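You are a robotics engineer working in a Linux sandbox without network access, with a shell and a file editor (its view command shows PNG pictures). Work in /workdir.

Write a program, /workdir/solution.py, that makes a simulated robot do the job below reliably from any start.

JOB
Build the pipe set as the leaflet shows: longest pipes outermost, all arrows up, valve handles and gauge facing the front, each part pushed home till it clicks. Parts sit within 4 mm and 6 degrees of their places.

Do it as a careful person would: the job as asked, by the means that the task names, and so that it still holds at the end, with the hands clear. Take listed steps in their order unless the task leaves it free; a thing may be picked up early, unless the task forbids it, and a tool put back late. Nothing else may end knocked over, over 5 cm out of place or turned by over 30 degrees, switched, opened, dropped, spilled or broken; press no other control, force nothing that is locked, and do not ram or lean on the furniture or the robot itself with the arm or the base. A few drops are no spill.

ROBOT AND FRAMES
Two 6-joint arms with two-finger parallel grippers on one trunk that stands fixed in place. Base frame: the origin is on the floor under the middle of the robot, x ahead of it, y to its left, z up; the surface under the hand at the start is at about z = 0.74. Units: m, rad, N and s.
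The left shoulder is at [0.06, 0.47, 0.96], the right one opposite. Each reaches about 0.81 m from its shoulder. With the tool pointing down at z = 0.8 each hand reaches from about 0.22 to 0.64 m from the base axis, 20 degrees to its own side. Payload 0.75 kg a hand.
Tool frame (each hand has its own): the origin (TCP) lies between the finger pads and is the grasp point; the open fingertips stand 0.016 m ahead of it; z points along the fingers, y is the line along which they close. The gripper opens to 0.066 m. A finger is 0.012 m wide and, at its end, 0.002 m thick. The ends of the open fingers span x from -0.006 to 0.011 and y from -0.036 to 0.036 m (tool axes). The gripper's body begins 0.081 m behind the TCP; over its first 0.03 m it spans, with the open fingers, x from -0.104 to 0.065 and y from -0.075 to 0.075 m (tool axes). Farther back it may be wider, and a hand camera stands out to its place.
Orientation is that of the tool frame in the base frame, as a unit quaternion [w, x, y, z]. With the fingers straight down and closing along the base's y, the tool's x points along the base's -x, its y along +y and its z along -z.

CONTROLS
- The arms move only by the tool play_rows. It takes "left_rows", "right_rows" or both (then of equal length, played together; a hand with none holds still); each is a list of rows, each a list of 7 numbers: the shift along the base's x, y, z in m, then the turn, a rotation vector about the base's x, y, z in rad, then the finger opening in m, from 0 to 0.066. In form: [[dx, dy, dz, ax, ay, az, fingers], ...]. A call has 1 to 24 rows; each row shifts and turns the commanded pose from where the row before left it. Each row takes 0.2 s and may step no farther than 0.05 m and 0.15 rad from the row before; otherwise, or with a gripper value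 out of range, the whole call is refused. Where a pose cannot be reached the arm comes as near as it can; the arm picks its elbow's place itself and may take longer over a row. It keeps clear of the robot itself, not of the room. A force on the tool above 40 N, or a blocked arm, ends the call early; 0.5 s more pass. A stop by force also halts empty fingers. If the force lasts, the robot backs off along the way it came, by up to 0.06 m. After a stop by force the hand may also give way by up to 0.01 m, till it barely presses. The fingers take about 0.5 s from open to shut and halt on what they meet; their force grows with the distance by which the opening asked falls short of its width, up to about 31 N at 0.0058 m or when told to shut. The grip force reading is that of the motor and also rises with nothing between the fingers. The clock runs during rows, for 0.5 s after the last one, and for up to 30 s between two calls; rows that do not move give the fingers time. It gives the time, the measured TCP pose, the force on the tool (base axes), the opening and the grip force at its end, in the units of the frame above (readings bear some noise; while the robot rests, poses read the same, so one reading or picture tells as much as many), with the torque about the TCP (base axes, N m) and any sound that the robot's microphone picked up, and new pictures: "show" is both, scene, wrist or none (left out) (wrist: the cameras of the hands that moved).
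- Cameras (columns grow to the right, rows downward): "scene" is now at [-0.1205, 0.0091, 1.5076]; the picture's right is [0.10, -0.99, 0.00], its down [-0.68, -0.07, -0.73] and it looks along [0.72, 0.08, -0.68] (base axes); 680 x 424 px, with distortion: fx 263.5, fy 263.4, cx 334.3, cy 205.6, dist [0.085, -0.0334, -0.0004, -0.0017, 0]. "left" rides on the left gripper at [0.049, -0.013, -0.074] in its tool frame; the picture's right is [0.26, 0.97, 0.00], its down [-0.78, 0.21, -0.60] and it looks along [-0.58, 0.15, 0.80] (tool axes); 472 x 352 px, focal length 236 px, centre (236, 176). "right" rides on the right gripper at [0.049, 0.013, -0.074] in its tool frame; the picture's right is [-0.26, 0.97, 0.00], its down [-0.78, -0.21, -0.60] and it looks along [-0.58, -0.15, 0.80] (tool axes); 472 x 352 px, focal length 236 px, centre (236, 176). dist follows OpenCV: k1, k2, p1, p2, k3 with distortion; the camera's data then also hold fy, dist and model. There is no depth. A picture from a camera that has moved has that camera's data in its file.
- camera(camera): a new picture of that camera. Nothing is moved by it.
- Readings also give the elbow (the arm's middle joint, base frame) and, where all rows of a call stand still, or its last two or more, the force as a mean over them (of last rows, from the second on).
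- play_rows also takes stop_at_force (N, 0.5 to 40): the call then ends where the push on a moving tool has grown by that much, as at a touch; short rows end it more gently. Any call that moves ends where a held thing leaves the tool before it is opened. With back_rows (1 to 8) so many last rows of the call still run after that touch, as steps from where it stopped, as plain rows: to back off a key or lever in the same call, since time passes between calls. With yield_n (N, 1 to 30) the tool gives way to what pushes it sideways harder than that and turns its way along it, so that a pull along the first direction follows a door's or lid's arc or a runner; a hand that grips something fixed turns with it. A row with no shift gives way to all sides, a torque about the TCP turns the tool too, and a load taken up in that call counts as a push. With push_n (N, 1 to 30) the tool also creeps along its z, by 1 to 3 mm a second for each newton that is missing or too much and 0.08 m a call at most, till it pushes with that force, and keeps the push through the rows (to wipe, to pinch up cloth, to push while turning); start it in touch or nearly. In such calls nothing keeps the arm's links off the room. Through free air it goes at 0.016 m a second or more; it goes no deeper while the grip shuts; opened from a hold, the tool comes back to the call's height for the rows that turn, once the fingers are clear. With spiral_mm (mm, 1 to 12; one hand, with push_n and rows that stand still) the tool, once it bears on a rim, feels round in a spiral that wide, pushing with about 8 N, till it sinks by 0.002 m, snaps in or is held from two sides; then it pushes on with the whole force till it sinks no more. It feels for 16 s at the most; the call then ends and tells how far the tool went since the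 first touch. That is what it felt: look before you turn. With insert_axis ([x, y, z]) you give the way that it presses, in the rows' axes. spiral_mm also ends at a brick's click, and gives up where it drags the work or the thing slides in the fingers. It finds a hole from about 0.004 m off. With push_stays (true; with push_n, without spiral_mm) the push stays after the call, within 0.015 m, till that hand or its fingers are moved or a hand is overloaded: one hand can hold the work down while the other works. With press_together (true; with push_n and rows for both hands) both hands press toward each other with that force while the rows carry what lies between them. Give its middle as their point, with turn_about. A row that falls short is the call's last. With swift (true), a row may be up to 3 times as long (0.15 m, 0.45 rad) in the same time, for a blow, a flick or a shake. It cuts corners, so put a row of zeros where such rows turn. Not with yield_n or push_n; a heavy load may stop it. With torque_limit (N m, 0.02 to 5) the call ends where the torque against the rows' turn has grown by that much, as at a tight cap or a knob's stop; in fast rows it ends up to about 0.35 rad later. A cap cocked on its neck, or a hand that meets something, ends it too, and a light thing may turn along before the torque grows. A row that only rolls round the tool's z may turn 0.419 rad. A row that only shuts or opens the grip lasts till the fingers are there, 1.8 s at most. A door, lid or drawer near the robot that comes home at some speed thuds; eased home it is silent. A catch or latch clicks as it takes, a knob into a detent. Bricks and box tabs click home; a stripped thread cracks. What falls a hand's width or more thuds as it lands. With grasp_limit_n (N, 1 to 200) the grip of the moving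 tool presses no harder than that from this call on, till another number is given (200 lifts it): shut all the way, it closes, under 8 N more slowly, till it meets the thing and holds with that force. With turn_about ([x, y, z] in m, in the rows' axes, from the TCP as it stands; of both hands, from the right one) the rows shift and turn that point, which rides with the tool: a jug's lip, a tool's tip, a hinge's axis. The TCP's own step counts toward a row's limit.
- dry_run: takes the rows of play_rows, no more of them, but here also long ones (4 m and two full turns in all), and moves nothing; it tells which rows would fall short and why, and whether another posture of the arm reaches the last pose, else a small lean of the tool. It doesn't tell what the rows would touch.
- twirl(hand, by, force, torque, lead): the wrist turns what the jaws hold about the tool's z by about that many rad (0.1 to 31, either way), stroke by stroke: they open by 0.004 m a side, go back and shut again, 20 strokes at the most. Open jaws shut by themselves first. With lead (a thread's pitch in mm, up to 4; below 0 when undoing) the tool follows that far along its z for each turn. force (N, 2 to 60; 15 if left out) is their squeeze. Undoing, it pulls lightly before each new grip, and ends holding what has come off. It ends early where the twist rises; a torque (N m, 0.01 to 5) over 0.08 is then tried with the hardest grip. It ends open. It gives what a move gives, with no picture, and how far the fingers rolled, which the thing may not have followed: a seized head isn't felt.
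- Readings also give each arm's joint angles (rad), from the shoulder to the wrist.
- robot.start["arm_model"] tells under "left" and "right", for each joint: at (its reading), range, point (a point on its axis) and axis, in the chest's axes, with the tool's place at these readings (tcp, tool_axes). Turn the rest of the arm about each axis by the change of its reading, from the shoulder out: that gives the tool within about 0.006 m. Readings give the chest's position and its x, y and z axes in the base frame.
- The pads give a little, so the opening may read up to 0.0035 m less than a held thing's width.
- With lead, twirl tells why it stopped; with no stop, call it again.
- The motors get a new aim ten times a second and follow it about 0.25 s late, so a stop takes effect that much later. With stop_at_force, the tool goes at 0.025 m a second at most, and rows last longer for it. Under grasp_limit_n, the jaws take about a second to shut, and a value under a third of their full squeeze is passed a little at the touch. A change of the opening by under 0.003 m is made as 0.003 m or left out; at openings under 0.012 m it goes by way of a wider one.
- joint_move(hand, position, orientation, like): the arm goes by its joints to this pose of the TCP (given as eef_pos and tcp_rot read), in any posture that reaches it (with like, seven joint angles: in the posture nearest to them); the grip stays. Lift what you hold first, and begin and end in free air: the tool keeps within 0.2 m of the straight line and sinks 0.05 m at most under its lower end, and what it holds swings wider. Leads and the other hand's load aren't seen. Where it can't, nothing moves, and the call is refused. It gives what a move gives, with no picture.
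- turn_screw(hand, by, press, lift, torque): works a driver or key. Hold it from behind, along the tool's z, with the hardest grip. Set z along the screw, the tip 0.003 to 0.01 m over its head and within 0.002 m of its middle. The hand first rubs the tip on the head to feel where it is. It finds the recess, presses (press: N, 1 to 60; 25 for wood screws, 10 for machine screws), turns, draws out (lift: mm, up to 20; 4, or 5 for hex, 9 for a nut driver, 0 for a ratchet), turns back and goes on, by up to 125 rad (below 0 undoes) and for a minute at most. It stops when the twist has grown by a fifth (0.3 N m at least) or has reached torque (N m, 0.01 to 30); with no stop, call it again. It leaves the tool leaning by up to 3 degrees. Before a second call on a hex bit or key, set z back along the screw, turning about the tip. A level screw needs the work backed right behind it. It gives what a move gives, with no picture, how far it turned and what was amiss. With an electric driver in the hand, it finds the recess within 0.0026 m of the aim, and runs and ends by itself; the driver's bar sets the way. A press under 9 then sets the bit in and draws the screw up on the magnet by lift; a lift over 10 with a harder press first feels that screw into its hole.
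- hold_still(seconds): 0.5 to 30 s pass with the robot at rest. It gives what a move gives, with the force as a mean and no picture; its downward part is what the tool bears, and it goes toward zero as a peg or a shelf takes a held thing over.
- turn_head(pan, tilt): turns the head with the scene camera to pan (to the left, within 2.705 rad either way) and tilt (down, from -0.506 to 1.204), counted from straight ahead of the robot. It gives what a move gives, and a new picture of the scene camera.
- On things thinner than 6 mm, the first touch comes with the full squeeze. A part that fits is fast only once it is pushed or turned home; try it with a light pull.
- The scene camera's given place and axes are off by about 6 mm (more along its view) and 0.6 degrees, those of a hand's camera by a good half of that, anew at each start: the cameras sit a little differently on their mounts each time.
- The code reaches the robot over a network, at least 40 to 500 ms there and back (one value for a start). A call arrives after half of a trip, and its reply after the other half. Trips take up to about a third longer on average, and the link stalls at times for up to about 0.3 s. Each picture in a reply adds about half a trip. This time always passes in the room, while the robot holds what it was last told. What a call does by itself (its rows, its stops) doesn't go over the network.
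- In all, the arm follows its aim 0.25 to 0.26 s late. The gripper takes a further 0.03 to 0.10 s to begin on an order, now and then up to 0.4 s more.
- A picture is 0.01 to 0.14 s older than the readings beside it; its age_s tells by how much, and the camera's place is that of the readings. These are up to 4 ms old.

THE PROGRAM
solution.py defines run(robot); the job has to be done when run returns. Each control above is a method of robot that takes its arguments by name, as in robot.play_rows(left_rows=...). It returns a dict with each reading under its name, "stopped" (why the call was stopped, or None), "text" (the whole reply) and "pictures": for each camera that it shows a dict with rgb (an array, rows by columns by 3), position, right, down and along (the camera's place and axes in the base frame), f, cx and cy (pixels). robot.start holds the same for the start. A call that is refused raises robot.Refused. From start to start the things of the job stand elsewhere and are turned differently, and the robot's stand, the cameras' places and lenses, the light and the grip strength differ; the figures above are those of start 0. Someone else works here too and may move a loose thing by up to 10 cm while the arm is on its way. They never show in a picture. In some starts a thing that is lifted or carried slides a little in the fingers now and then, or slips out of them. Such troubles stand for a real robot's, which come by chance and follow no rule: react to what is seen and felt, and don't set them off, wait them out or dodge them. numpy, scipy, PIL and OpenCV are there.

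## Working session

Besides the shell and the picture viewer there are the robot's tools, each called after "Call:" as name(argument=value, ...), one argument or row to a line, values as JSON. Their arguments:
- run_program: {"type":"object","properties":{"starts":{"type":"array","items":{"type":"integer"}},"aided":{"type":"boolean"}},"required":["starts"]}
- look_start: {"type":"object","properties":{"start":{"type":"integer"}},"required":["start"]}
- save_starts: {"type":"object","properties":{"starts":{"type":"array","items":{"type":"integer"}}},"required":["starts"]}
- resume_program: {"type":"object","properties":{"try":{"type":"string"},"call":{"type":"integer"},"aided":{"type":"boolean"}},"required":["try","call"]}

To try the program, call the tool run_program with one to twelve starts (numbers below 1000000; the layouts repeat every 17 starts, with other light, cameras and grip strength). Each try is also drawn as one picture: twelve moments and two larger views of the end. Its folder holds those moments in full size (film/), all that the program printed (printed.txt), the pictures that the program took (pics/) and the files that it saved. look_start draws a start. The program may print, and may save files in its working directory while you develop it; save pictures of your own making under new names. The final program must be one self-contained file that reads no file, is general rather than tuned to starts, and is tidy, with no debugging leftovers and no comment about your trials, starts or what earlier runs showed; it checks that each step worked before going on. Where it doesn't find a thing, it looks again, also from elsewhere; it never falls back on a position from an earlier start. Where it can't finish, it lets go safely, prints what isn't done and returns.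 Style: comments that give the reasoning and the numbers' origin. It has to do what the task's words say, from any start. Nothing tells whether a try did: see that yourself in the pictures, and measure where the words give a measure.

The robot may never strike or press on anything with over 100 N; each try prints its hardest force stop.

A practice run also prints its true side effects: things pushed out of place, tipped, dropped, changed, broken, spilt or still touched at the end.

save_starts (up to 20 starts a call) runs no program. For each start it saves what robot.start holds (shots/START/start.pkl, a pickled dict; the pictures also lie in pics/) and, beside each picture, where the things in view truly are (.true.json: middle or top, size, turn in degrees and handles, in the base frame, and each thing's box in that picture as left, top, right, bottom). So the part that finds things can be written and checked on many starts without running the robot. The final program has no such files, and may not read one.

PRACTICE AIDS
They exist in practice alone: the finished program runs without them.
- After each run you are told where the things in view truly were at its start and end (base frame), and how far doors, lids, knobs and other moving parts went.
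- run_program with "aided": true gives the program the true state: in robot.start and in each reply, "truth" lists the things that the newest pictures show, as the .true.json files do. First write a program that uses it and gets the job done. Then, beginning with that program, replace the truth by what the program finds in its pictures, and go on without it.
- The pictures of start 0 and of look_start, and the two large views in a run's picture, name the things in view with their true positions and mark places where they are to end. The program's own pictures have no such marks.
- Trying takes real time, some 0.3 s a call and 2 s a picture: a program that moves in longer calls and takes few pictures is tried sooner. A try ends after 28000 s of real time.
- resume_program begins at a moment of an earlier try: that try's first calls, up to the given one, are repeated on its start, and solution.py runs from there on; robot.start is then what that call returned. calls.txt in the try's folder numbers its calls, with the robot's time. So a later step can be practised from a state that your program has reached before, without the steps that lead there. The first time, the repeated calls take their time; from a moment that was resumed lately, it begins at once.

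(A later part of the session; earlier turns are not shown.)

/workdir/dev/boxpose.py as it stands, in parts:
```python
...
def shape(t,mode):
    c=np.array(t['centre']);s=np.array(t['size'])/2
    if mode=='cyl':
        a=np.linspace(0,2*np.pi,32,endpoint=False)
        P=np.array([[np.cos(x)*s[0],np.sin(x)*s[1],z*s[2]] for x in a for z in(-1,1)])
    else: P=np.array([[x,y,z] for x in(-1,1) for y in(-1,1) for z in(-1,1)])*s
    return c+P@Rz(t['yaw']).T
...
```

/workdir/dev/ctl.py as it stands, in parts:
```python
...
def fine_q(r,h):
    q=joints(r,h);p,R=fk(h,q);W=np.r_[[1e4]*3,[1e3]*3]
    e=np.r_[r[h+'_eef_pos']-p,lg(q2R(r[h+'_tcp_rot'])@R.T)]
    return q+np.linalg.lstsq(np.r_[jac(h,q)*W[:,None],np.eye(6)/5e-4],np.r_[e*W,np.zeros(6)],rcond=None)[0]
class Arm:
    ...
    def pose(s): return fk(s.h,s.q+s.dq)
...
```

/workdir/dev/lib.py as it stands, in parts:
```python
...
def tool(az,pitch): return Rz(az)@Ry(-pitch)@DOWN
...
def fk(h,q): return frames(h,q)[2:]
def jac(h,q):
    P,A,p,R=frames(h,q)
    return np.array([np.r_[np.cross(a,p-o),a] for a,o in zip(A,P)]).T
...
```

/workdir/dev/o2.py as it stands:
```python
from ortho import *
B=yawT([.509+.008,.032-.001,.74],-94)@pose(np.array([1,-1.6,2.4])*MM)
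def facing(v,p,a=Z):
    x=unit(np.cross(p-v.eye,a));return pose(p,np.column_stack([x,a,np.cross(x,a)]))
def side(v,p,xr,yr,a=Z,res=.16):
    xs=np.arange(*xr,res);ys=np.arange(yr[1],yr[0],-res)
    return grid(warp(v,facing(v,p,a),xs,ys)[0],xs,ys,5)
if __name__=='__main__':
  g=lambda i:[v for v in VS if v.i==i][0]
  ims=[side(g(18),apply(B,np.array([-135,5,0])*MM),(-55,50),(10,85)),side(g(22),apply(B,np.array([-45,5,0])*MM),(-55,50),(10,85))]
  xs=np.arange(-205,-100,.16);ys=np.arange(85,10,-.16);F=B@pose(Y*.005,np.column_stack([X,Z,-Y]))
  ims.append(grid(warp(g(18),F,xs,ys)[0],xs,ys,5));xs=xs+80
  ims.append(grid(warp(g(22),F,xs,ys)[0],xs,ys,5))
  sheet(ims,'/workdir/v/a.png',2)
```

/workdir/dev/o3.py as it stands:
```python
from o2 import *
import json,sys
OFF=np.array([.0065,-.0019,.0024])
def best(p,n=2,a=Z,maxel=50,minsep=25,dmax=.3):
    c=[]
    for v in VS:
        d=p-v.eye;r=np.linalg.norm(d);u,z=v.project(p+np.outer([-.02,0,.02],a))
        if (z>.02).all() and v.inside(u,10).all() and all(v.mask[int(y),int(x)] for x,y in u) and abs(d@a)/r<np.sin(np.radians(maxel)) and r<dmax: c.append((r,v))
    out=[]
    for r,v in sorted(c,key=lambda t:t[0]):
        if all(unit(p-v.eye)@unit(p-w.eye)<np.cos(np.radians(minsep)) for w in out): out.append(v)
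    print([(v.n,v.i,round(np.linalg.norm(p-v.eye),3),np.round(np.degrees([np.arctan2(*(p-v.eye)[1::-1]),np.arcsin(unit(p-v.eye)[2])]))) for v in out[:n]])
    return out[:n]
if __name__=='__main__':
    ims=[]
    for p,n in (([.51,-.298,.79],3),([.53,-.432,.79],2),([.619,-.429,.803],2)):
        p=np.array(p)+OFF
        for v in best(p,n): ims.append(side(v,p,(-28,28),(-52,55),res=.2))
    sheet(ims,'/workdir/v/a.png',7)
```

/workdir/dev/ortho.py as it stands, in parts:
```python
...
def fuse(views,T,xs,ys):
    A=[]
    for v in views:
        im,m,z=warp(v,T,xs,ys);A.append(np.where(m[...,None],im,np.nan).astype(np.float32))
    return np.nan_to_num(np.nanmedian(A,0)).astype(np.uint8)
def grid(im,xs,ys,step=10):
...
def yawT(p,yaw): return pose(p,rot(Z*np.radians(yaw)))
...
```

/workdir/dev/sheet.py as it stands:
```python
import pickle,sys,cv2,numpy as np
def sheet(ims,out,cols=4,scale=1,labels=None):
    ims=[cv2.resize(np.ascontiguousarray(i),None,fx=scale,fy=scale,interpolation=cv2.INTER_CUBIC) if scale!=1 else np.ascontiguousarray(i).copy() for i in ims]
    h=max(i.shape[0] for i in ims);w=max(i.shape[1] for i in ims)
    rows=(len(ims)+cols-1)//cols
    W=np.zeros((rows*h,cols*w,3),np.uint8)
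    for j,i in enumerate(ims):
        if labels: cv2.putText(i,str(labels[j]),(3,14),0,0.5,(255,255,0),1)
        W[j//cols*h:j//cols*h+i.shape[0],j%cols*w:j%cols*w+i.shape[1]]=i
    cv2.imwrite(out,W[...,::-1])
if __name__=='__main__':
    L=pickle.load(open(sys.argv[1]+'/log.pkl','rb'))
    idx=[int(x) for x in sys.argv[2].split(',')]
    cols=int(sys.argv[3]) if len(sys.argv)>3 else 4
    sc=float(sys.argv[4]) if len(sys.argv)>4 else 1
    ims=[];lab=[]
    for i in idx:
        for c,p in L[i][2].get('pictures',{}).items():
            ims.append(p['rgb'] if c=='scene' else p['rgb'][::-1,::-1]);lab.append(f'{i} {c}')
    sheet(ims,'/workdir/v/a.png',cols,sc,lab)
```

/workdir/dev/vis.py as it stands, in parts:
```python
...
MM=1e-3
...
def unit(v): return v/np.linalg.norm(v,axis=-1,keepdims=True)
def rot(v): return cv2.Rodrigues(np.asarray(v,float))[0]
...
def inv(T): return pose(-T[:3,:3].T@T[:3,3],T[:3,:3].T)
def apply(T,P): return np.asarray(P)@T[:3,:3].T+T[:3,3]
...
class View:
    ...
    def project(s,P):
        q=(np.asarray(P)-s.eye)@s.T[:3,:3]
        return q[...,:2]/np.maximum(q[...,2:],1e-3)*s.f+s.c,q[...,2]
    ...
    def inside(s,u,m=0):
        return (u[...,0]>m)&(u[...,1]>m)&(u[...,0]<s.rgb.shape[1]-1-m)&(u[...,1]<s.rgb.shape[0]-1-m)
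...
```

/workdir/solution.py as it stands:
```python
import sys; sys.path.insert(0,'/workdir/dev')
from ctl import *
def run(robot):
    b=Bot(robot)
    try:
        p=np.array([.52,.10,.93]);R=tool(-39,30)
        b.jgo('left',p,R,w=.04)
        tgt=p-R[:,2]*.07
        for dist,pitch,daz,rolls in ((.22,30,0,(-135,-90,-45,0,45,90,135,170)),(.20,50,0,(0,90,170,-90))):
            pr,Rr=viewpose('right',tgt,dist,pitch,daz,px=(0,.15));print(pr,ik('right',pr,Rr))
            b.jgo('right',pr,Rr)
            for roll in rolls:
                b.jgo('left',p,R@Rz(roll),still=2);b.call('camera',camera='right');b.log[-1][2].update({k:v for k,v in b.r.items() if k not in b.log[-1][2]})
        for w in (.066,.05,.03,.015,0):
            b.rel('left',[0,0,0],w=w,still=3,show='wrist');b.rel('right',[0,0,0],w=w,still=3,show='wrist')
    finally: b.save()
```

```bash
cd /workdir/dev; cat > g1.py <<'E'
from ctl import *
from vis import *
from sheet import sheet
from ortho import grid
CAL=np.load('/workdir/dev/cal_0.npy').reshape(2,-1)
def tcp(r,h): return pose(*fk(h,fine_q(r,h)+CAL[int(h=='right'),:6]))
def mkview(r,h,pic=None):
    c=pic or r['pictures'][h];y=CAL[int(h=='right')];T0=pose(*fk(h,fine_q(r,h)))
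    M=inv(T0)@pose(c['position'],np.column_stack([c['right'],c['down'],c['along']]))
    M=pose(M[:3,3]+y[6:9],rot(y[9:12])@M[:3,:3]);return View(c['rgb'],tcp(r,h)@M)
def warp(v,T,xs,ys):
    g=np.stack(np.meshgrid(xs,ys),-1)*MM;u=v.project(apply(T,np.concatenate([g,0*g[...,:1]],-1)))[0].astype(np.float32)
    return cv2.remap(v.rgb,u[...,0],u[...,1],cv2.INTER_CUBIC)
if __name__=='__main__':
    L=pickle.load(open('/workdir/runs/012_start0/log.pkl','rb'));ims=[];lab=[]
    for i,(n,k,r) in enumerate(L):
        if n!='camera': continue
        v=mkview(r,'right');T=tcp(r,'left');e=apply(inv(T),v.eye);print(i,e*1000)
        if i not in (4,6,8,10,12,14,16,18): continue
        x=unit(np.cross(Z,e*[1,1,0]));F=T@pose([0,0,0],np.column_stack([x,-Z,np.cross(x,-Z)]))
        xs=np.arange(-120,120,.52);ys=np.arange(200,-30,-.52)
        im=(255*(warp(v,F,xs,ys)/255)**.55).astype(np.uint8)
        ims.append(grid(im,xs,ys,20));lab.append(f'        {np.round(e*1000)}')
    sheet(ims,'/workdir/v/a.png',4,1,lab)
E
python3 g1.py
```

```text
4 [ 138.3  176.5 -123.7]
6 [ 222.3   26.1 -122.8]
8 [ 176.8 -142.7 -118.4]
10 [  23.7 -228.3 -114.3]
12 [-141.7 -179.2 -110. ]
14 [-227.2  -26.4 -110.9]
16 [-180.6  141.  -110.2]
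18 [ -67.8  216.8 -111. ]
22 [  60.8 -199.9  -49. ]
24 [-203.1  -64.3  -49.9]
26 [-93.9 192.1 -50.9]
29 [206.7  61.5 -42. ]
```

View /workdir/v/a.png

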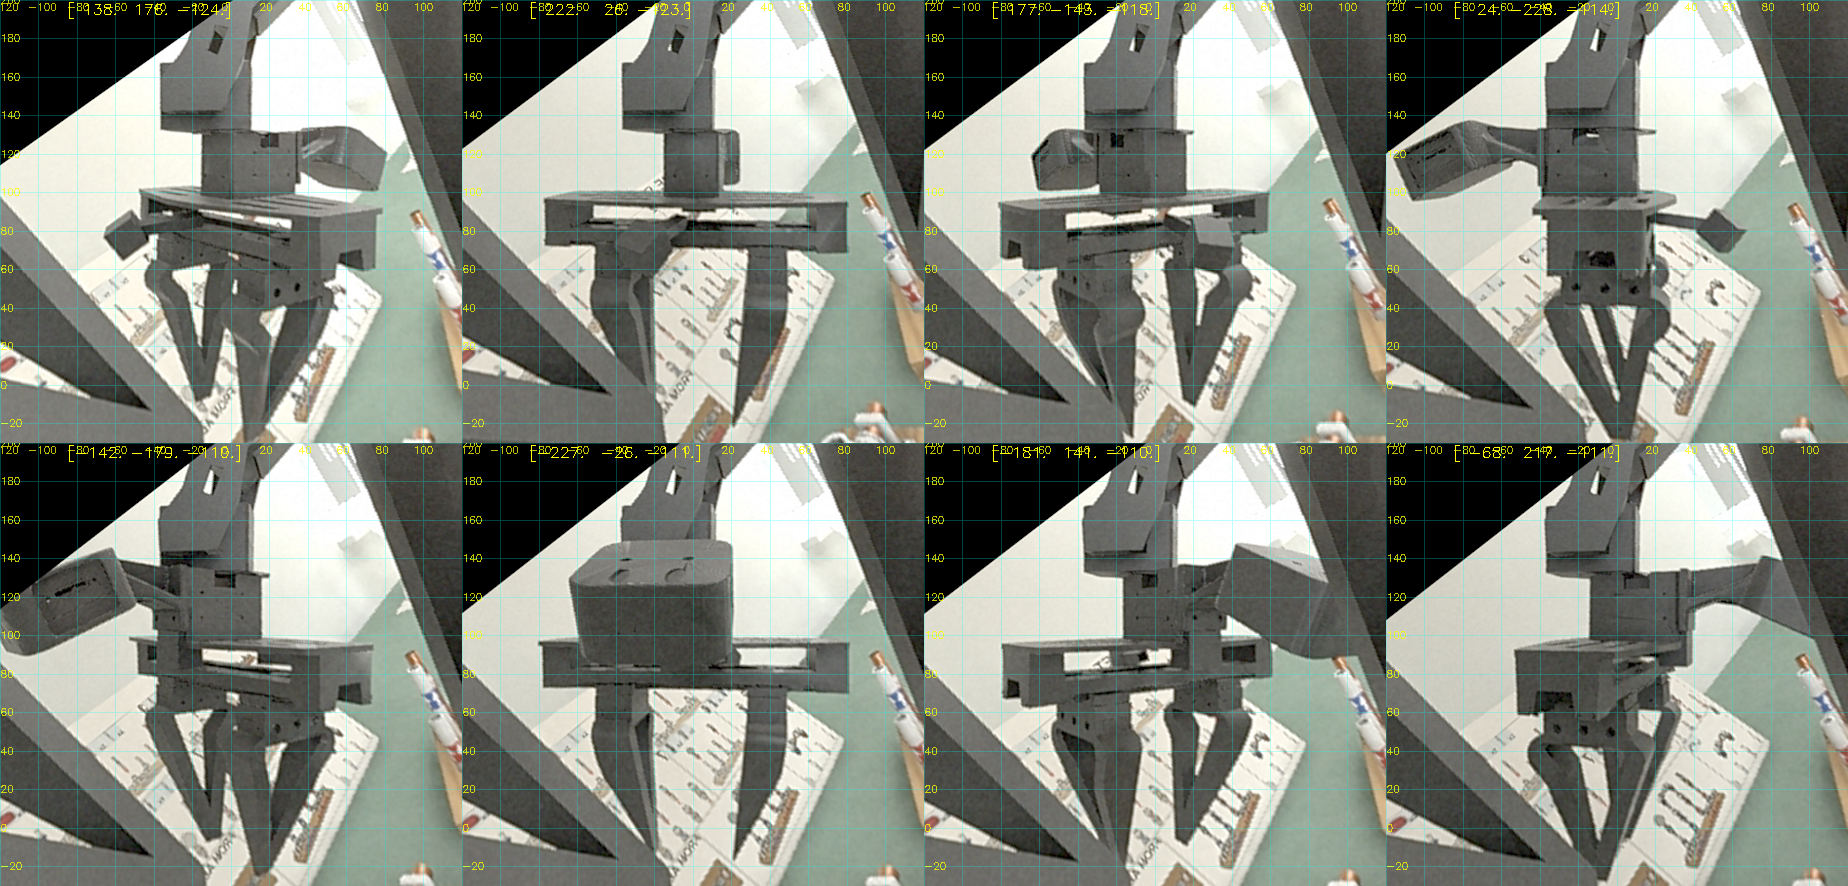

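```bash
cd /workdir/dev; cat > g2.py <<'E'
from g1 import *
L=pickle.load(open('/workdir/runs/012_start0/log.pkl','rb'))
xs=np.arange(-120,81,1.5);ys=np.arange(-85,86,1.5);zs=np.arange(-170,25,2.5)
G=np.stack(np.meshgrid(xs,ys,zs,indexing='ij'),-1).astype(np.float32)*MM;cnt=np.zeros(G.shape[:3],int)
for i,(n,k,r) in enumerate(L):
    if n!='camera': continue
    v=mkview(r,'right');u,z=v.project(apply(tcp(r,'left'),G));m=v.rgb[...,1]>88
    ok=v.inside(u)&(z>0);ui=np.rint(u).astype(int)
    cnt[ok]+=m[ui[...,1][ok],ui[...,0][ok]]
O=cnt<1
for k in range(len(zs)-1,-1,-2):
    s=O[:,:,k];o=''
    for sg in(1,-1):
        i,j=np.nonzero(s&(ys*sg>0)[None])
        if len(i): o+='  x %6.1f %6.1f y %6.1f %6.1f'%(xs[i].min(),xs[i].max(),ys[j].min(),ys[j].max())
    if zs[k]>-145: print('%6.1f'%zs[k],o)
ims=[cv2.resize((255-np.minimum(O.sum(a).T*12,200)-55*O.any(a).T).astype(np.uint8),None,fx=3,fy=5,interpolation=0) for a in (1,0)]
ims=[grid(np.dstack([i]*3),np.linspace(c[0],c[-1],i.shape[1]),np.linspace(zs[0],zs[-1],i.shape[0]),20) for i,c in zip(ims,(xs,ys))]
ims+=[L[-1][2]['pictures']['right']['rgb'],L[-2][2]['pictures']['left']['rgb']]
sheet(ims,'/workdir/v/a.png',4)
print([ (r['left_gripper_width'],r['right_gripper_width']) for n,k,r in L[-12:]])
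E
python3 g2.py
```

```text
  22.5 
  17.5 
  12.5   x   -1.5    9.0 y   20.0   23.0  x   -1.5    7.5 y  -22.0  -20.5
   7.5   x   -3.0    9.0 y   21.5   24.5  x   -4.5    9.0 y  -25.0  -22.0
   2.5   x   -6.0   10.5 y   21.5   27.5  x   -6.0   12.0 y  -28.0  -22.0
  -2.5   x   -7.5   12.0 y   21.5   30.5  x   -7.5   12.0 y  -29.5  -22.0
  -7.5   x   -9.0   13.5 y   23.0   32.0  x  -10.5   12.0 y  -32.5  -22.0
 -12.5   x  -12.0   15.0 y   21.5   33.5  x  -12.0   13.5 y  -35.5  -22.0
 -17.5   x  -13.5   15.0 y   23.0   36.5  x  -13.5   15.0 y  -37.0  -20.5
 -22.5   x  -16.5   16.5 y   20.0   38.0  x  -15.0   15.0 y  -38.5  -23.5
 -27.5   x  -18.0   18.0 y   23.0   41.0  x  -18.0   16.5 y  -40.0  -25.0
 -32.5   x  -22.5   22.5 y   26.0   42.5  x  -21.0   18.0 y  -43.0  -25.0
 -37.5   x  -24.0   21.0 y   26.0   45.5  x  -22.5   24.0 y  -44.5  -25.0
 -42.5   x  -25.5   24.0 y   26.0   45.5  x  -24.0   25.5 y  -44.5  -26.5
 -47.5   x  -27.0   27.0 y   26.0   45.5  x  -25.5   27.0 y  -46.0  -26.5
 -52.5   x  -28.5   27.0 y   27.5   47.0  x  -27.0   25.5 y  -47.5  -26.5
 -57.5   x  -28.5   21.0 y   27.5   47.0  x  -22.5   25.5 y  -47.5  -28.0
 -62.5   x -111.0   18.0 y    2.0   47.0  x  -21.0   24.0 y  -47.5  -25.0
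 -67.5   x -114.0   18.0 y    0.5   47.0  x  -21.0   25.5 y  -46.0  -28.0
 -72.5   x  -24.0   16.5 y    0.5   68.0  x  -21.0   55.5 y  -67.0   -1.0
 -77.5   x  -30.0   18.0 y    0.5   75.5  x -115.5   58.5 y  -82.0   -1.0
 -82.5   x  -19.5   42.0 y    0.5   75.5  x -120.0   61.5 y  -85.0   -1.0
 -87.5   x  -34.5   31.5 y    0.5   75.5  x  -37.5   55.5 y  -76.0   -1.0
 -92.5   x  -37.5   12.0 y    0.5   75.5  x  -37.5   19.5 y  -74.5   -1.0
 -97.5   x -114.0   12.0 y    0.5   42.5  x -106.5   15.0 y  -53.5   -1.0
-102.5   x -120.0   10.5 y    0.5   23.0  x -109.5   10.5 y  -22.0   -1.0
-107.5   x -120.0    9.0 y    0.5   23.0  x -117.0   10.5 y  -22.0   -1.0
-112.5   x -120.0    9.0 y    0.5   23.0  x -120.0   10.5 y  -22.0   -1.0
-117.5   x -120.0   10.5 y    0.5   23.0  x -120.0   10.5 y  -22.0   -1.0
-122.5   x -120.0    9.0 y    0.5   23.0  x -120.0   10.5 y  -22.0   -1.0
-127.5   x -120.0    9.0 y    0.5   23.0  x -120.0    9.0 y  -22.0   -1.0
-132.5   x -114.0   13.5 y    0.5   21.5  x -120.0   13.5 y  -20.5   -1.0
-137.5   x  -10.5    9.0 y    0.5    9.5  x  -10.5    7.5 y  -14.5   -1.0
-142.5   x   -9.0    7.5 y    0.5    9.5  x   -7.5    7.5 y  -11.5   -1.0
[(0.04, 0.066), (0.04, 0.066), (0.066, 0.066), (0.066, 0.066), (0.05, 0.066), (0.05, 0.05), (0.03, 0.05), (0.03, 0.03), (0.015, 0.03), (0.015, 0.015), (0.0, 0.015), (0.0, 0.0)]
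```

View /workdir/v/a.png

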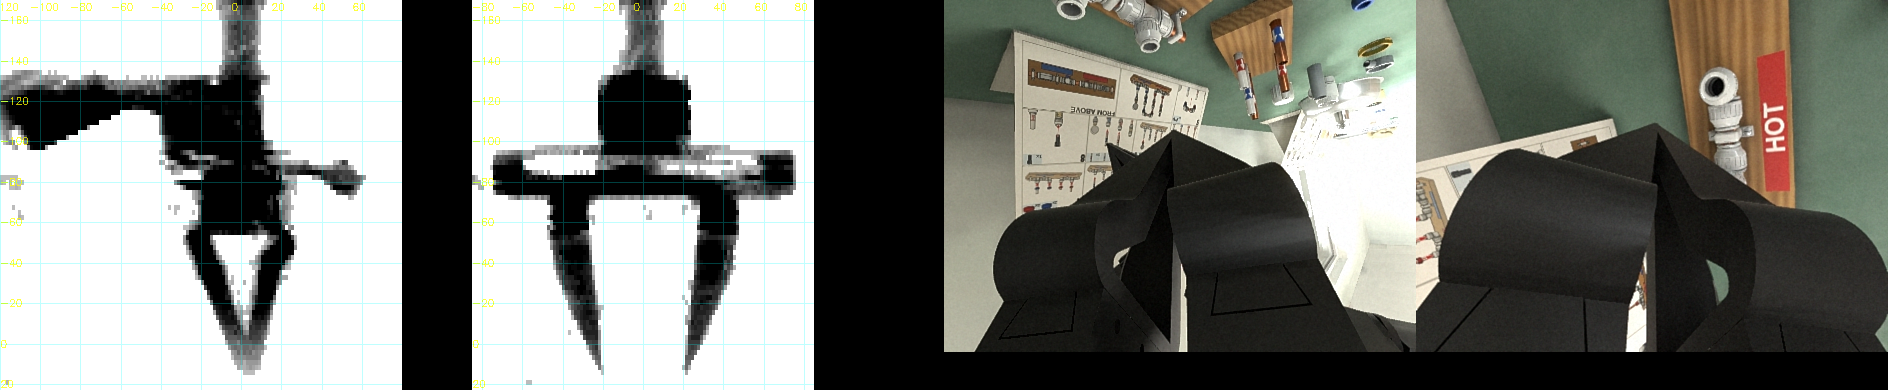

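```bash
mkdir -p /workdir/dev/s; cd /workdir/dev/s; cat > p1_maths.py <<'E'
import itertools
from dataclasses import dataclass, field

import cv2
import numpy as np
from scipy.spatial import ConvexHull, cKDTree
from scipy.spatial.transform import Rotation

# ----------------------------------------------------------------------------------------------
# Poses. A pose is a 4 x 4 matrix; the helpers also take stacks of them. Units: m, rad, N.
# ----------------------------------------------------------------------------------------------

MM, DEG = 1e-3, np.pi / 180
X, Y, Z = np.eye(3)
RNG = np.random.default_rng(0)


def norm(v):
    return np.linalg.norm(v, axis=-1)


def unit(v):
    return v / (norm(v)[..., None] + 1e-12)


def rot(v):
    """Rotation vector to matrix."""
    v = np.asarray(v, float)
    return Rotation.from_rotvec(v.reshape(-1, 3)).as_matrix().reshape(v.shape + (3,))


def rotvec(R):
    return Rotation.from_matrix(R.reshape(-1, 3, 3)).as_rotvec().reshape(R.shape[:-1])


def spin(axis, angle):
    """Rotation about the coordinate axis number 0, 1 or 2."""
    R = np.zeros(np.shape(angle) + (3, 3))
    j, k = (axis + 1) % 3, (axis + 2) % 3
    R[..., axis, axis] = 1
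    R[..., j, j] = R[..., k, k] = np.cos(angle)
    R[..., k, j] = np.sin(angle)
    R[..., j, k] = -R[..., k, j]
    return R


def along(axis):
    """A rotation that takes z to the given direction."""
    z = unit(np.asarray(axis, float))
    x = unit(np.cross(Y if abs(z[1]) < 0.9 else Z, z))
    return np.column_stack([x, np.cross(z, x), z])


def pose(p=(0, 0, 0), R=np.eye(3)):
    T = np.zeros(np.broadcast_shapes(np.shape(p)[:-1], np.shape(R)[:-2]) + (4, 4))
    T[..., :3, :3], T[..., :3, 3], T[..., 3, 3] = R, p, 1
    return T


def inv(T):
    R = np.swapaxes(T[..., :3, :3], -1, -2)
    return pose(-(R @ T[..., :3, 3:])[..., 0], R)


def apply(T, points):
    """Points of a frame in its parent frame; a stack of poses gives a stack of point sets."""
    points = np.asarray(points)
    shift = T[..., None, :3, 3] if points.ndim > 1 else T[..., :3, 3]
    return points @ np.swapaxes(T[..., :3, :3], -1, -2) + shift


def moved(T, twist, pivot):
    """T shifted by twist[:3] and turned by twist[3:] about the pivot, all in the parent frame."""
    R = rot(twist[..., 3:])
    return pose(pivot + twist[..., :3] - (R @ pivot[..., None])[..., 0], R) @ T


def angle_between(a, b):
    return np.arccos(np.clip((unit(a) * unit(b)).sum(-1), -1, 1))


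def thinned(points, gap):
    """Indices that keep one point in each cube of that size."""
    return np.unique(np.floor(points / gap).astype(int) @ [1, 1 << 20, 1 << 40], return_index=True)[1]


# ----------------------------------------------------------------------------------------------
# Kinematics. The lengths and ranges are those of robot.start["arm_model"]. Joints: waist,
# shoulder, elbow, forearm roll, wrist pitch, hand roll.
# ----------------------------------------------------------------------------------------------

SHOULDER = {"left": np.array([0.06, 0.47, 0.96]), "right": np.array([0.06, -0.47, 0.96])}
UPPER_ARM, FOREARM, HAND = np.array([0.06, 0, 0.3]), 0.3, 0.1997
FLANGE_TO_TOOL = spin(1, np.pi / 2)
# Rows are Cartesian, and the arm tracks them badly with a straight wrist or elbow. So the wrist
# pitch stays on its positive side and the elbow a little bent.
Q_LOW = np.array([-1.7, -1.5, 0.42, -2.9, 0.30, -2.9])
Q_HIGH = np.array([1.7, 1.15, 2.95, 2.9, 2.10, 2.9])


def chain(side, q):
    """A point on each joint's axis, the axes, and the tool pose."""
    q = np.moveaxis(np.asarray(q), -1, 0)
    R, frames = np.eye(3), []
    for axis, angle in zip((2, 1, 1, 0, 1, 0), (q[0], q[1], q[2] - np.pi / 2, q[3], q[4], q[5])):
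        R = R @ spin(axis, angle)
        frames.append((R, R[..., axis]))
    elbow = SHOULDER[side] + frames[1][0] @ UPPER_ARM
    wrist = elbow + FOREARM * frames[3][1]
    shoulder = np.broadcast_to(SHOULDER[side], elbow.shape)
    return (np.stack([shoulder, shoulder, elbow, wrist, wrist, wrist], -2),
            np.stack([axis for _, axis in frames], -2),
            pose(wrist + HAND * R[..., 0], R @ FLANGE_TO_TOOL))


def tool_pose(side, q):
    return chain(side, q)[2]


def jacobian(side, q, point=None):
    """How a point of the tool (the TCP if none is given) shifts and turns with each joint."""
    origins, axes, T = chain(side, q)
    lever = (T[:3, 3] if point is None else point) - origins
    return np.hstack([np.cross(axes, lever), axes]).T


def joints_for(side, T):
    """Inverse kinematics, elbow up. Beyond reach the elbow comes out straight, so out of range."""
    R = T[..., :3, :3] @ FLANGE_TO_TOOL.T
    w = T[..., :3, 3] - HAND * R[..., 0] - SHOULDER[side]
    a, b, d = norm(UPPER_ARM), FOREARM, norm(w)
    waist = np.arctan2(w[..., 1], w[..., 0])
    lean = np.arccos(w[..., 2] / d) - np.arccos(np.clip((a * a + d * d - b * b) / (2 * a * d), -1, 1))
    shoulder = lean - np.arctan2(UPPER_ARM[0], UPPER_ARM[2])
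    elbow = lean + np.arccos(np.clip((d * d - a * a - b * b) / (2 * a * b), -1, 1)) - shoulder
    M = np.swapaxes(spin(2, waist) @ spin(1, shoulder + elbow - np.pi / 2), -1, -2) @ R
    return np.stack([waist, shoulder, elbow, np.arctan2(M[..., 1, 0], -M[..., 2, 0]),
                     np.arccos(np.clip(M[..., 0, 0], -1, 1)), np.arctan2(M[..., 0, 1], M[..., 0, 2])], -1)


def leeway(q):
    """How far the nearest joint is from the end of its range; below 0 the pose is out of reach."""
    return np.minimum(q - Q_LOW, Q_HIGH - q).min(-1)


def tool_axes(azimuth, pitch):
    """Fingers leaning from straight down by pitch towards the azimuth, closing level, camera below."""
    return spin(2, azimuth) @ spin(1, np.pi - np.asarray(pitch))
E
cat > /workdir/dev/build.py <<'E'
import glob,sys
parts=sorted(glob.glob('/workdir/dev/s/p*.py'))
src='\n\n'.join(open(p).read().rstrip('\n')+'\n' for p in parts)
open('/workdir/dev/sol.py','w').write(src)
if len(sys.argv)>1 and sys.argv[1]=='final': open('/workdir/solution.py','w').write(src)
print(len(src.split('\n')),'lines')
E
cd ..; python3 build.py; python3 -c "
from sol import *
import lib,pickle
q=np.array([.3,.2,1.5,.4,.9,-.5]);S=np.array([-1,1,1,-1,1,-1])
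T=tool_pose('left',q);p,R=lib.fk('left',q*S);print(abs(T-pose(p,R)).max(),joints_for('left',T)-q,abs(tool_axes(.3,.5)-lib.tool(np.degrees(.3),np.degrees(.5))).max())
print(abs(jacobian('left',q)*S-lib.jac('left',q*S)).max())
s=pickle.load(open('/workdir/shots/3/start.pkl','rb'));print([j['range'] for j in s['arm_model']['left']['joints']] if 'joints' in s['arm_model']['left'] else s['arm_model']['left'].keys())
for k in range(17):
    s=pickle.load(open(f'/workdir/shots/{k}/start.pkl','rb'));print(k,s['chest position'],s['left_eef_pos'],s['right_eef_pos'],s['head pan, tilt'])
"; ls -l --time-style=full-iso /workdir/runs/011_start0 | head
```

```text
149 lines
3.3306690738754696e-16 [-5.55111512e-17 -2.77555756e-17  2.22044605e-16  2.22044605e-16
  0.00000000e+00 -1.11022302e-16] 2.220446049250313e-16
1.6653345369377348e-16
dict_keys(['at', 'range', 'point', 'axis', 'slides', 'tcp', 'tool_axes'])
0 [-0.0001, 0.0002, 0.9601] [0.323, 0.144, 1.0073] [0.3561, -0.2185, 1.0365] [0.105, 0.754]
1 [-0.0, 0.0001, 0.9601] [0.3732, 0.188, 1.0098] [0.3165, -0.1578, 1.0815] [0.016, 0.853]
2 [0.0001, 0.0001, 0.9599] [0.3334, 0.1152, 1.0081] [0.3113, -0.1677, 1.0522] [-0.089, 1.065]
3 [-0.0001, -0.0002, 0.96] [0.374, 0.1854, 0.9806] [0.3313, -0.1212, 1.0077] [-0.108, 0.984]
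4 [-0.0001, -0.0001, 0.9598] [0.3323, 0.1198, 1.0486] [0.2664, -0.114, 1.0801] [-0.164, 0.808]
5 [0.0001, -0.0002, 0.9601] [0.3419, 0.0883, 1.0326] [0.3955, -0.3057, 1.0798] [-0.161, 0.89]
6 [0.0, 0.0001, 0.9599] [0.3513, 0.0213, 0.9566] [0.3454, -0.2352, 1.0329] [-0.232, 0.918]
7 [-0.0, 0.0001, 0.96] [0.3672, 0.198, 1.0017] [0.3195, -0.1501, 1.0564] [0.051, 0.922]
8 [-0.0, -0.0, 0.9602] [0.3371, 0.1053, 0.9779] [0.3566, -0.2178, 1.0295] [0.12, 0.948]
9 [0.0002, 0.0001, 0.96] [0.3371, 0.1069, 1.0296] [0.3179, -0.1545, 1.0651] [-0.059, 0.962]
10 [0.0001, -0.0001, 0.9601] [0.3156, 0.1599, 1.063] [0.3362, -0.1067, 1.046] [0.098, 1.072]
11 [0.0001, 0.0002, 0.9599] [0.2694, 0.1057, 1.0565] [0.3595, -0.2121, 0.9933] [-0.101, 0.894]
12 [0.0002, -0.0001, 0.96] [0.3908, 0.2307, 0.9891] [0.3261, -0.1351, 1.0412] [-0.087, 0.955]
13 [0.0001, -0.0, 0.9599] [0.3387, 0.1001, 1.0314] [0.4037, -0.2656, 1.0501] [0.047, 1.03]
14 [-0.0, -0.0001, 0.96] [0.3915, 0.1448, 0.9581] [0.3842, -0.1609, 0.9586] [0.017, 0.784]
15 [0.0001, -0.0001, 0.9601] [0.3381, 0.104, 1.0387] [0.3691, -0.1958, 1.0259] [0.162, 0.768]
16 [0.0002, 0.0001, 0.96] [0.2669, 0.113, 1.0707] [0.2596, -0.1279, 1.0737] [0.035, 0.948]
total 1260
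-rw-r--r-- 1 agent agent    3003 1970-01-01 00:00:00.000000000 +0000 calls.txt
drwxr-xr-x 2 agent agent    4096 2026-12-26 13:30:21.403061278 +0000 film
-rw-r--r-- 1 agent agent 1193664 1970-01-01 00:00:00.000000000 +0000 film.png
-rw-r--r-- 1 agent agent   69862 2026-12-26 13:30:10.455060816 +0000 out.pkl
drwxr-xr-x 2 agent agent    4096 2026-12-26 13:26:43.474342234 +0000 pics
-rw-r--r-- 1 agent agent     352 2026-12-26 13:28:39.111056963 +0000 printed.txt
-rw-r--r-- 1 agent agent    1286 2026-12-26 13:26:42.957269624 +0000 solution.py
```

```bash
cd /workdir/dev; cat > o4.py <<'E'
from o3 import *
def seen(p,dmax,minel):
    return [v for v in VS if np.linalg.norm(p-v.eye)<dmax and unit(v.eye-p)[2]>np.sin(np.radians(minel))]
ims=[]
for c,yaw,z,h in (([.4955,.404,.74],-109,26,'left'),([.566,-.358,.74],-82,12,'right')):
    T=yawT(np.array(c)+OFF,yaw);xs=np.arange(-135,135,.33);ys=np.arange(90,-90,-.33)
    Q=apply(inv(T),Xp)*1000;m=(abs(Q[:,0])<90)&(abs(Q[:,1])<45)&(Q[:,2]<35);print(m.sum(),np.percentile(Q[m,2],[10,25,50,75]))
    ims.append(grid(fuse([v for v in seen(T[:3,3],.4,35)],T@pose(Z*z*MM),xs,ys),xs,ys))
sheet(ims,'/workdir/v/a.png',2)
E
python3 o4.py 2>&1 | grep -v Warn
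```

```text
55 [24.17211907 26.3982614  27.54398943 28.7910048 ]
49 [ 6.26638806 11.66811852 15.82453601 21.13966223]
```

View /workdir/v/a.png

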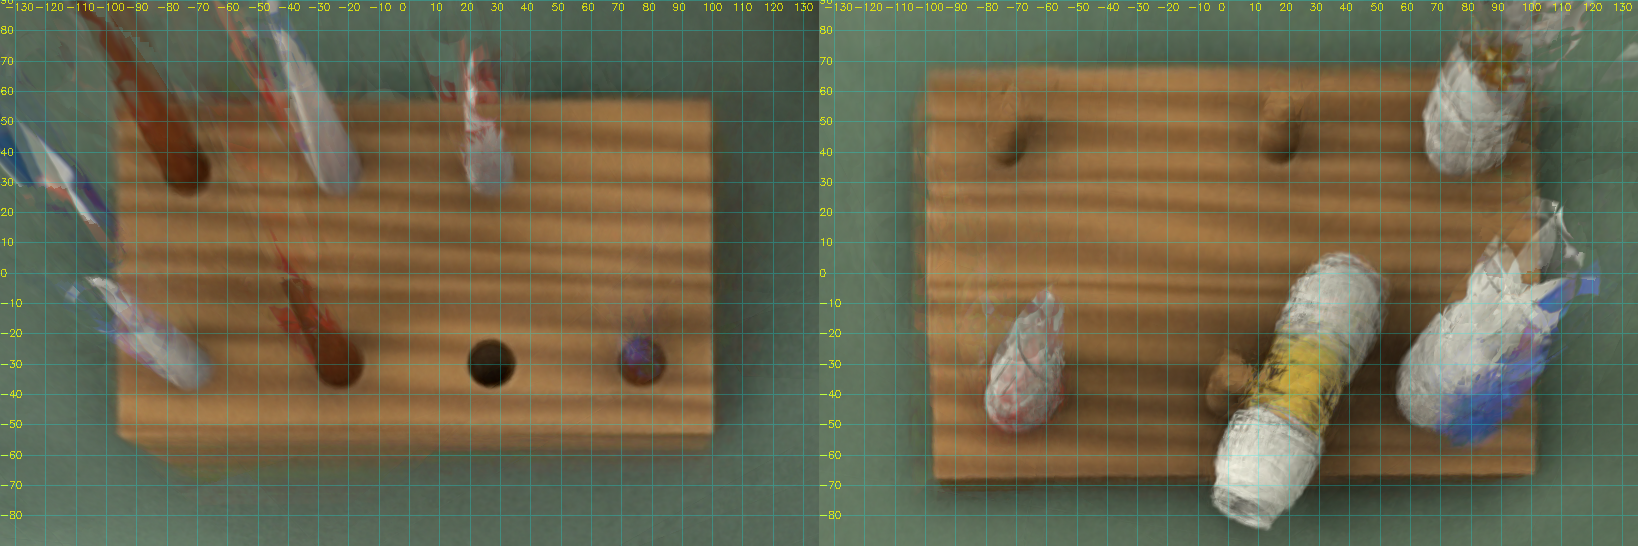

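```bash
cd /workdir/dev/s; cat > p2_shapes.py <<'E'
# ----------------------------------------------------------------------------------------------
# Shapes. Everything is made of turned and of convex solids, given in mm as measured in close-up
# pictures. They serve to recognise things, to fit their edges and to keep clear of them.
# ----------------------------------------------------------------------------------------------

TABLE, WOOD, WHITE, COPPER, RED, BLUE, YELLOW, GREY, BORE, ROBOT, OTHER = range(11)


class Lathe:
    """A turned solid. Rows: from z, to z, radius there, radius here, material."""

    def __init__(self, rows, at=(0, 0, 0), axis=Z):
        self.T = pose(np.array(at) * MM, along(axis))
        rows = np.array(rows, float)
        self.z0, self.z1, self.r0, self.r1 = rows[:, :4].T * MM
        self.material = rows[:, 4].astype(int)
        self.slope = (self.r1 - self.r0) / (self.z1 - self.z0)
        low, high = self.z0.min(), self.z1.max()
        self.centre = apply(self.T, Z * (low + high) / 2)
        self.radius = np.hypot((high - low) / 2, max(self.r0.max(), self.r1.max()))
        self.circles = sorted(set(zip(np.r_[self.z0, self.z1], np.r_[self.r0, self.r1])))

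    def cast(self, eye, rays):
        """Distance and material of the first hit of each ray."""
        o, d = (eye - self.T[:3, 3]) @ self.T[:3, :3], rays @ self.T[:3, :3]
        dz, r = d[:, 2:] + 1e-12, self.r0 + self.slope * (o[2] - self.z0)
        dd, od, oo = (d[:, :2] ** 2).sum(1)[:, None], (d[:, :2] @ o[:2])[:, None], o[:2] @ o[:2]
        a, b = dd - (self.slope * dz) ** 2, od - r * self.slope * dz
        disc = b * b - a * (oo - r * r)
        t = (-b - np.sqrt(np.maximum(disc, 0))) / (a + 1e-15)
        z = o[2] + t * dz
        t = np.where((disc > 0) & (z >= self.z0) & (z <= self.z1) & (t > 0), t, np.inf)
        cap = (np.where(dz > 0, self.z0, self.z1) - o[2]) / dz
        on_cap = (oo + 2 * cap * od + cap * cap * dd < np.where(dz > 0, self.r0, self.r1) ** 2) & (cap > 0)
        t = np.where(on_cap, cap, t)
        return t.min(1), self.material[t.argmin(1)]

    def edges(self, eye, gap):
        """Points and tangents of all rims, and of the flanks as they are seen from the eye."""
        o, points, tangents = (eye - self.T[:3, 3]) @ self.T[:3, :3], [], []
        for z, r in self.circles:
            out = ring(r, gap)
            points.append(r * out + z * Z)
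            tangents.append(out[:, [1, 0, 2]] * [-1, 1, 0])
        for z0, z1, r0, slope in zip(self.z0, self.z1, self.r0, self.slope):
            cosine, h = (r0 + slope * (o[2] - z0)) / (norm(o[:2]) + 1e-9), spread(z1 - z0, gap)
            for sign in (-1, 1) if abs(cosine) < 1 else ():
                out = spin(2, np.arctan2(o[1], o[0]) + sign * np.arccos(cosine))[:, 0]
                points.append(r0 * out + z0 * Z + np.outer(h, slope * out + Z))
                tangents.append(np.outer(np.ones(len(h)), unit(slope * out + Z)))
        return apply(self.T, np.vstack(points)), np.vstack(tangents) @ self.T[:3, :3].T

    def skin(self, gap):
        """Points and normals all over each row, hidden ones included, and their materials."""
        found = []
        for z0, z1, r0, r1, slope, material in zip(self.z0, self.z1, self.r0, self.r1, self.slope, self.material):
            hoops = [(z0 + h, r0 + slope * h, 1, -slope) for h in spread(z1 - z0, gap, 1)]
            hoops += [(z, r, 0, up) for z, rim, up in ((z0, r0, -1), (z1, r1, 1)) for r in rim - spread(rim, gap)]
            for z, r, outward, up in hoops:
                out = ring(r, gap)
                found.append(np.c_[r * out + z * Z, unit(outward * out + up * Z), np.full(len(out), material)])
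        found = np.vstack(found)
        return apply(self.T, found[:, :3]), found[:, 3:6] @ self.T[:3, :3].T, found[:, 6].astype(int)

    def contains(self, points):
        p = apply(inv(self.T), points)
        r, z = norm(p[:, :2])[:, None], p[:, 2:]
        return ((z > self.z0) & (z < self.z1) & (r < self.r0 + self.slope * (z - self.z0))).any(1)


class Hull:
    """The convex solid spanned by its corners."""

    def __init__(self, corners, material):
        self.corners, self.material = np.array(corners, float) * MM, material
        hull = ConvexHull(self.corners)
        self.planes, face = np.unique(hull.equations.round(7), axis=0, return_inverse=True)
        self.triangles, self.normals = self.corners[hull.simplices], hull.equations[:, :3]
        face = face.ravel()
        self.lines = [np.delete(self.triangles[i], k, 0) for i, beside in enumerate(hull.neighbors)
                      for k, j in enumerate(beside) if face[i] < face[j]]
        self.centre = self.corners.mean(0)
        self.radius = norm(self.corners - self.centre).max()

    def cast(self, eye, rays):
        rate = rays @ self.planes[:, :3].T + 1e-12
        t = -(self.planes[:, :3] @ eye + self.planes[:, 3]) / rate
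        enter, leave = np.where(rate < 0, t, -np.inf).max(1), np.where(rate > 0, t, np.inf).min(1)
        return np.where((enter < leave) & (enter > 0), enter, np.inf), np.full(len(rays), self.material)

    def edges(self, eye, gap):
        found = [(a + np.outer(h, unit(b - a)), np.outer(np.ones(len(h)), unit(b - a)))
                 for a, b in self.lines for h in [spread(norm(b - a), gap)]]
        return tuple(np.vstack(x) for x in zip(*found))

    def skin(self, gap):
        points, normals = [], []
        for (a, b, c), normal in zip(self.triangles, self.normals):
            u, v = np.meshgrid(*(spread(norm(e), gap / 2, 1) / norm(e) for e in (b - a, c - a)))
            p = (a + u[..., None] * (b - a) + v[..., None] * (c - a))[u + v <= 1]
            points.append(p[thinned(p, gap)])
            normals.append(np.tile(normal, (len(points[-1]), 1)))
        return np.vstack(points), np.vstack(normals), np.full(sum(map(len, points)), self.material)

    def contains(self, points):
        return (points @ self.planes[:, :3].T + self.planes[:, 3] < 0).all(1)


def spread(length, gap, at_least=0):
    """Evenly spread places along a length, about a gap apart."""
    n = max(round(length / gap), at_least)
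    return (np.arange(n) + 0.5) * length / max(n, 1)


def ring(radius, gap):
    """Outward directions round a circle, about a gap apart."""
    return spin(2, spread(2 * np.pi, gap / radius, 3))[..., 0]


def box(x, y, z, material):
    return Hull(list(itertools.product(x, y, z)), material)


def cast(eye, rays, things):
    """Distance, material and index of the first thing that each ray hits. Things: (solids, pose)."""
    depth, material, which = np.full(len(rays), 9.0), np.full(len(rays), OTHER), np.full(len(rays), -1)
    for k, (solids, T) in enumerate(things):
        o, d = (eye - T[:3, 3]) @ T[:3, :3], rays @ T[:3, :3]
        centres, radii = np.array([s.centre for s in solids]) - o, np.array([s.radius for s in solids])
        near = (centres @ d.T) ** 2 > ((centres ** 2).sum(1) - radii ** 2)[:, None]
        for solid, i in zip(solids, map(np.flatnonzero, near)):
            if len(i):
                t, m = solid.cast(o, d[i])
                first = t < depth[i]
                depth[i[first]], material[i[first]], which[i[first]] = t[first], m[first], k
    return depth, material, which


class Shape:
    """Solids, with points on their common surface."""

    def __init__(self, solids):
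        self.solids = solids
        points, normals, materials = (np.concatenate(x) for x in zip(*(s.skin(2.5 * MM) for s in solids)))
        bare = ~np.any([s.contains(points + normals * 0.02 * MM) for s in solids], 0)
        self.points, self.normals, self.materials = points[bare], normals[bare], materials[bare]
        self.centre = (self.points.min(0) + self.points.max(0)) / 2
        self.radius = norm(self.points - self.centre).max()


PIPE_RADIUS = 7.5
DEPTH = 27     # how far a pipe is in a socket when it has clicked
BEND = 38      # from a socket's mouth to the middle of its tee or elbow
PITCH = 90     # from one socket of the board to the next
RUN_Y, RUN_Z = 5, 37  # the axis of the pipe runs on the board


def socket(mouth, inward, length=27.5, nut=WHITE):
    """A push-fit end: dark bore, collet, ribbed nut, and the fitting's body as far as length."""
    rows = [(-0.05, 0, 7.7, 7.7, BORE), (0, 2, 11, 11, WHITE), (2, 2.8, 9.7, 9.7, WHITE),
            (2.8, 11, 10.8, 14.4, nut), (11, 24.5, 14.8, 14.8, nut), (24.5, 27.5, 13.7, 13.7, WHITE)]
    return Lathe(rows + [(27.5, length, 11.3, 11.3, WHITE)] * (length > 27.5), mouth, inward)


def knee(at):
    """The ball at the corner of an elbow."""
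    z = np.array([-11.2, -8, -3, 3, 8, 11.2])
    r = np.sqrt(11.3 ** 2 - z ** 2)
    return Lathe(np.c_[z[:-1], z[1:], r[:-1], r[1:], np.full(5, WHITE)], at)


def rod(start, end, radius, material):
    axis = np.subtract(end, start)
    return Lathe([(0, norm(axis), radius, radius, material)], start, axis)


def board_solids():
    """x runs from HOT to COLD, and the labels are at the front, which is -y."""
    solids = [box((-205, 205), (-50, 50), (0, 18), WOOD)]
    for side, colour in ((-1, RED), (1, BLUE)):
        def run(x, z=RUN_Z):
            return side * x, RUN_Y, z
        solids += [box((side * 25, side * 155), (-45, -23), (18, 18.2), colour), knee(run(45)),
                   socket(run(45 + BEND), -side * X, BEND), socket(run(135 - BEND), side * X, BEND),
                   socket(run(135 + BEND), -side * X, BEND), rod(run(83), run(97), PIPE_RADIUS, COPPER),
                   rod(run(173), run(205), PIPE_RADIUS, COPPER)]
        solids += [socket(run(x, RUN_Z + BEND), -Z, BEND) for x in (45, 135)]
        solids += [Hull([(side * x + dx, RUN_Y + s * y, z) for dx in (-5, 5) for s in (-1, 1)
                         for y, z in ((9.5, 18), (9.5, 41), (4, 46.5))], WHITE) for x in (90, 186)]
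    return solids


def pipe_solids(length, body, tape, tape_from):
    r, cuts = PIPE_RADIUS, (0, tape_from, tape_from + 20, length)
    bore = 6.6 if body == COPPER else 5.5
    return [Lathe([(a, b, r, r, m) for a, b, m in zip(cuts, cuts[1:], (body, tape, body))]
                  + [(-0.05, length + 0.05, bore, bore, BORE)])]


def cover_solids(colour):
    return [Lathe([(0, 9, 14.5, 14.5, colour), (9, 13, 14.5, 11.5, colour), (-0.05, 13.05, 8, 8, BORE)])]


def valve_solids(colour):
    head, shaft = [(-10, 42), (10, 42), (0, 58)], list(itertools.product((-4.5, 4.5), (18, 42)))
    return [socket((0, 0, 0), Z, 38), socket((0, 0, 76), -Z, 38), rod((0, 0, 38), (0, -17, 38), 8, WHITE),
            *(Hull([(x, y, z) for x, z in outline for y in (-24, -17)], colour) for outline in (head, shaft))]


def check_valve_solids():
    return [socket((0, 0, 0), Z, 30), socket((0, 0, 82), -Z, 30), rod((0, 0, 30), (0, 0, 52), 11.4, YELLOW)]


def gauge_solids():
    return [socket((0, 0, 0), Z, 33), Lathe([(33, 43, 9.5, 9.5, YELLOW), (43, 54, 6, 6, YELLOW)]),
            rod((0, -12.5, 77.5), (0, 12.5, 77.5), 24.5, WHITE)]


def plug_solids():
    return [Lathe([(0, 30, PIPE_RADIUS, PIPE_RADIUS, GREY), (30, 48, 10, 10, GREY)])]


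def bridge_solids():
    solids = [rod((-7, 0, BEND), (7, 0, BEND), PIPE_RADIUS, COPPER)]
    for side, colour in ((-1, RED), (1, BLUE)):
        solids += [socket((side * 45, 0, 0), Z, BEND, colour), socket((side * 7, 0, BEND), side * X, BEND),
                   knee((side * 45, 0, BEND))]
    return solids


def pipe_stand_solids():
    return [box((-98, 98), (-55.5, 55.5), (0, 26), WOOD)]


def peg_board_solids():
    pegs = ((-72, -42), (-3.5, -42), (64, -42), (-73, 42), (16, 42), (75, 42))
    return [box((-100, 100), (-67.5, 67.5), (0, 12), WOOD), *(rod((*p, 12), (*p, 32), 6, WOOD) for p in pegs)]


# A finger, by slices along the tool's z: z, x from, x to, and how far its inner and outer faces
# lie beyond half the opening. From the task's figures and the other hand's view of it.
FINGER = np.array([(16, -1, 8, 0, 2), (0, -7, 12, 0.5, 9), (-17.5, -14, 16, 2, 17), (-37.5, -24, 24, 4.5, 25),
                   (-52, -29, 28, 6, 28), (-72, -23, 21, 6, 28)])
# The rest of the hand as boxes: cross bar, motor, the big and the small camera, wrist.
HAND_BOXES = [((-37, 21), (-76, 76), (-96, -72)), ((-42, 14), (-24, 24), (-135, -96)),
              ((-122, -42), (-26, 26), (-138, -96)), ((21, 63), (-25, 25), (-92, -70)),
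              ((-26, 26), (-26, 26), (-205, -135))]
FINGERS = [[Hull([(x, side * y, z) for z, *s in FINGER for x in s[:2] for y in s[2:]], ROBOT)] for side in (-1, 1)]
HAND_SOLIDS = [box(*b, ROBOT) for b in HAND_BOXES]


def finger_balls():
    """Balls (centre, radius) that fill the finger on the +y side."""
    balls = []
    for z in (14.5, 11, 7, 2, -4, -11, -19, -29, -41, -54, -66):
        x0, x1, y0, y1 = (np.interp(-z, -FINGER[:, 0], FINGER[:, k]) for k in range(1, 5))
        r = (y1 - y0) / 2
        balls += [(x, y0 + r, z, r) for x in np.linspace(x0 + 0.8 * r, x1 - 0.8 * r, 3)]
    return np.array(balls) * MM


def box_balls(sides):
    """Balls that fill a box, a little proud of its faces so as to cover most of its corners."""
    r = min(b - a for a, b in sides) / 2
    grid = [np.linspace(a + r, b - r, int(np.ceil((b - a - 2 * r) / (1.5 * r))) + 1) for a, b in sides]
    return np.array([(*c, 1.2 * r) for c in itertools.product(*grid)]) * MM


FINGER_BALLS, BODY_BALLS = finger_balls(), np.vstack([box_balls(b) for b in HAND_BOXES])


def hand_balls(opening):
    finger = FINGER_BALLS + [0, opening / 2, 0, 0]
    return np.vstack([finger, finger * [1, -1, 1, 1], BODY_BALLS])
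E
cd ..; python3 build.py; time python3 -c "
from sol import *
print(len(BODY_BALLS),len(FINGER_BALLS))
for s in (board_solids(),pipe_solids(94,COPPER,RED,40),cover_solids(RED),valve_solids(RED),gauge_solids(),bridge_solids(),peg_board_solids(),plug_solids()):
    s=Shape(s);print(len(s.points),np.round(s.centre*1000,1),np.bincount(s.materials))
"
```

```text
425 lines
48 33
24368 [-0.   0.  37.5] [    0 15961  6231   474   698   698     0     0   306]
772 [-0.1  0.  47. ] [  0   0   0 570 152   0   0   0  50]
397 [0.  0.  6.5] [  0   0   0   0 337   0   0   0  60]
1552 [ 0.  -4.6 38. ] [   0    0 1104    0  352    0    0    0   96]
1947 [ 0.  0. 51.] [   0    0 1722    0    0    0  177    0   48]
2280 [-0.   0.  26.4] [   0    0 1470  114  281  281    0    0  134]
11047 [ 0.  0. 16.] [    0 11047]
503 [-0.  0. 24.] [  0   0   0   0   0   0   0 503]
real	0m0.592s
user	0m0.763s
sys	0m0.094s
```

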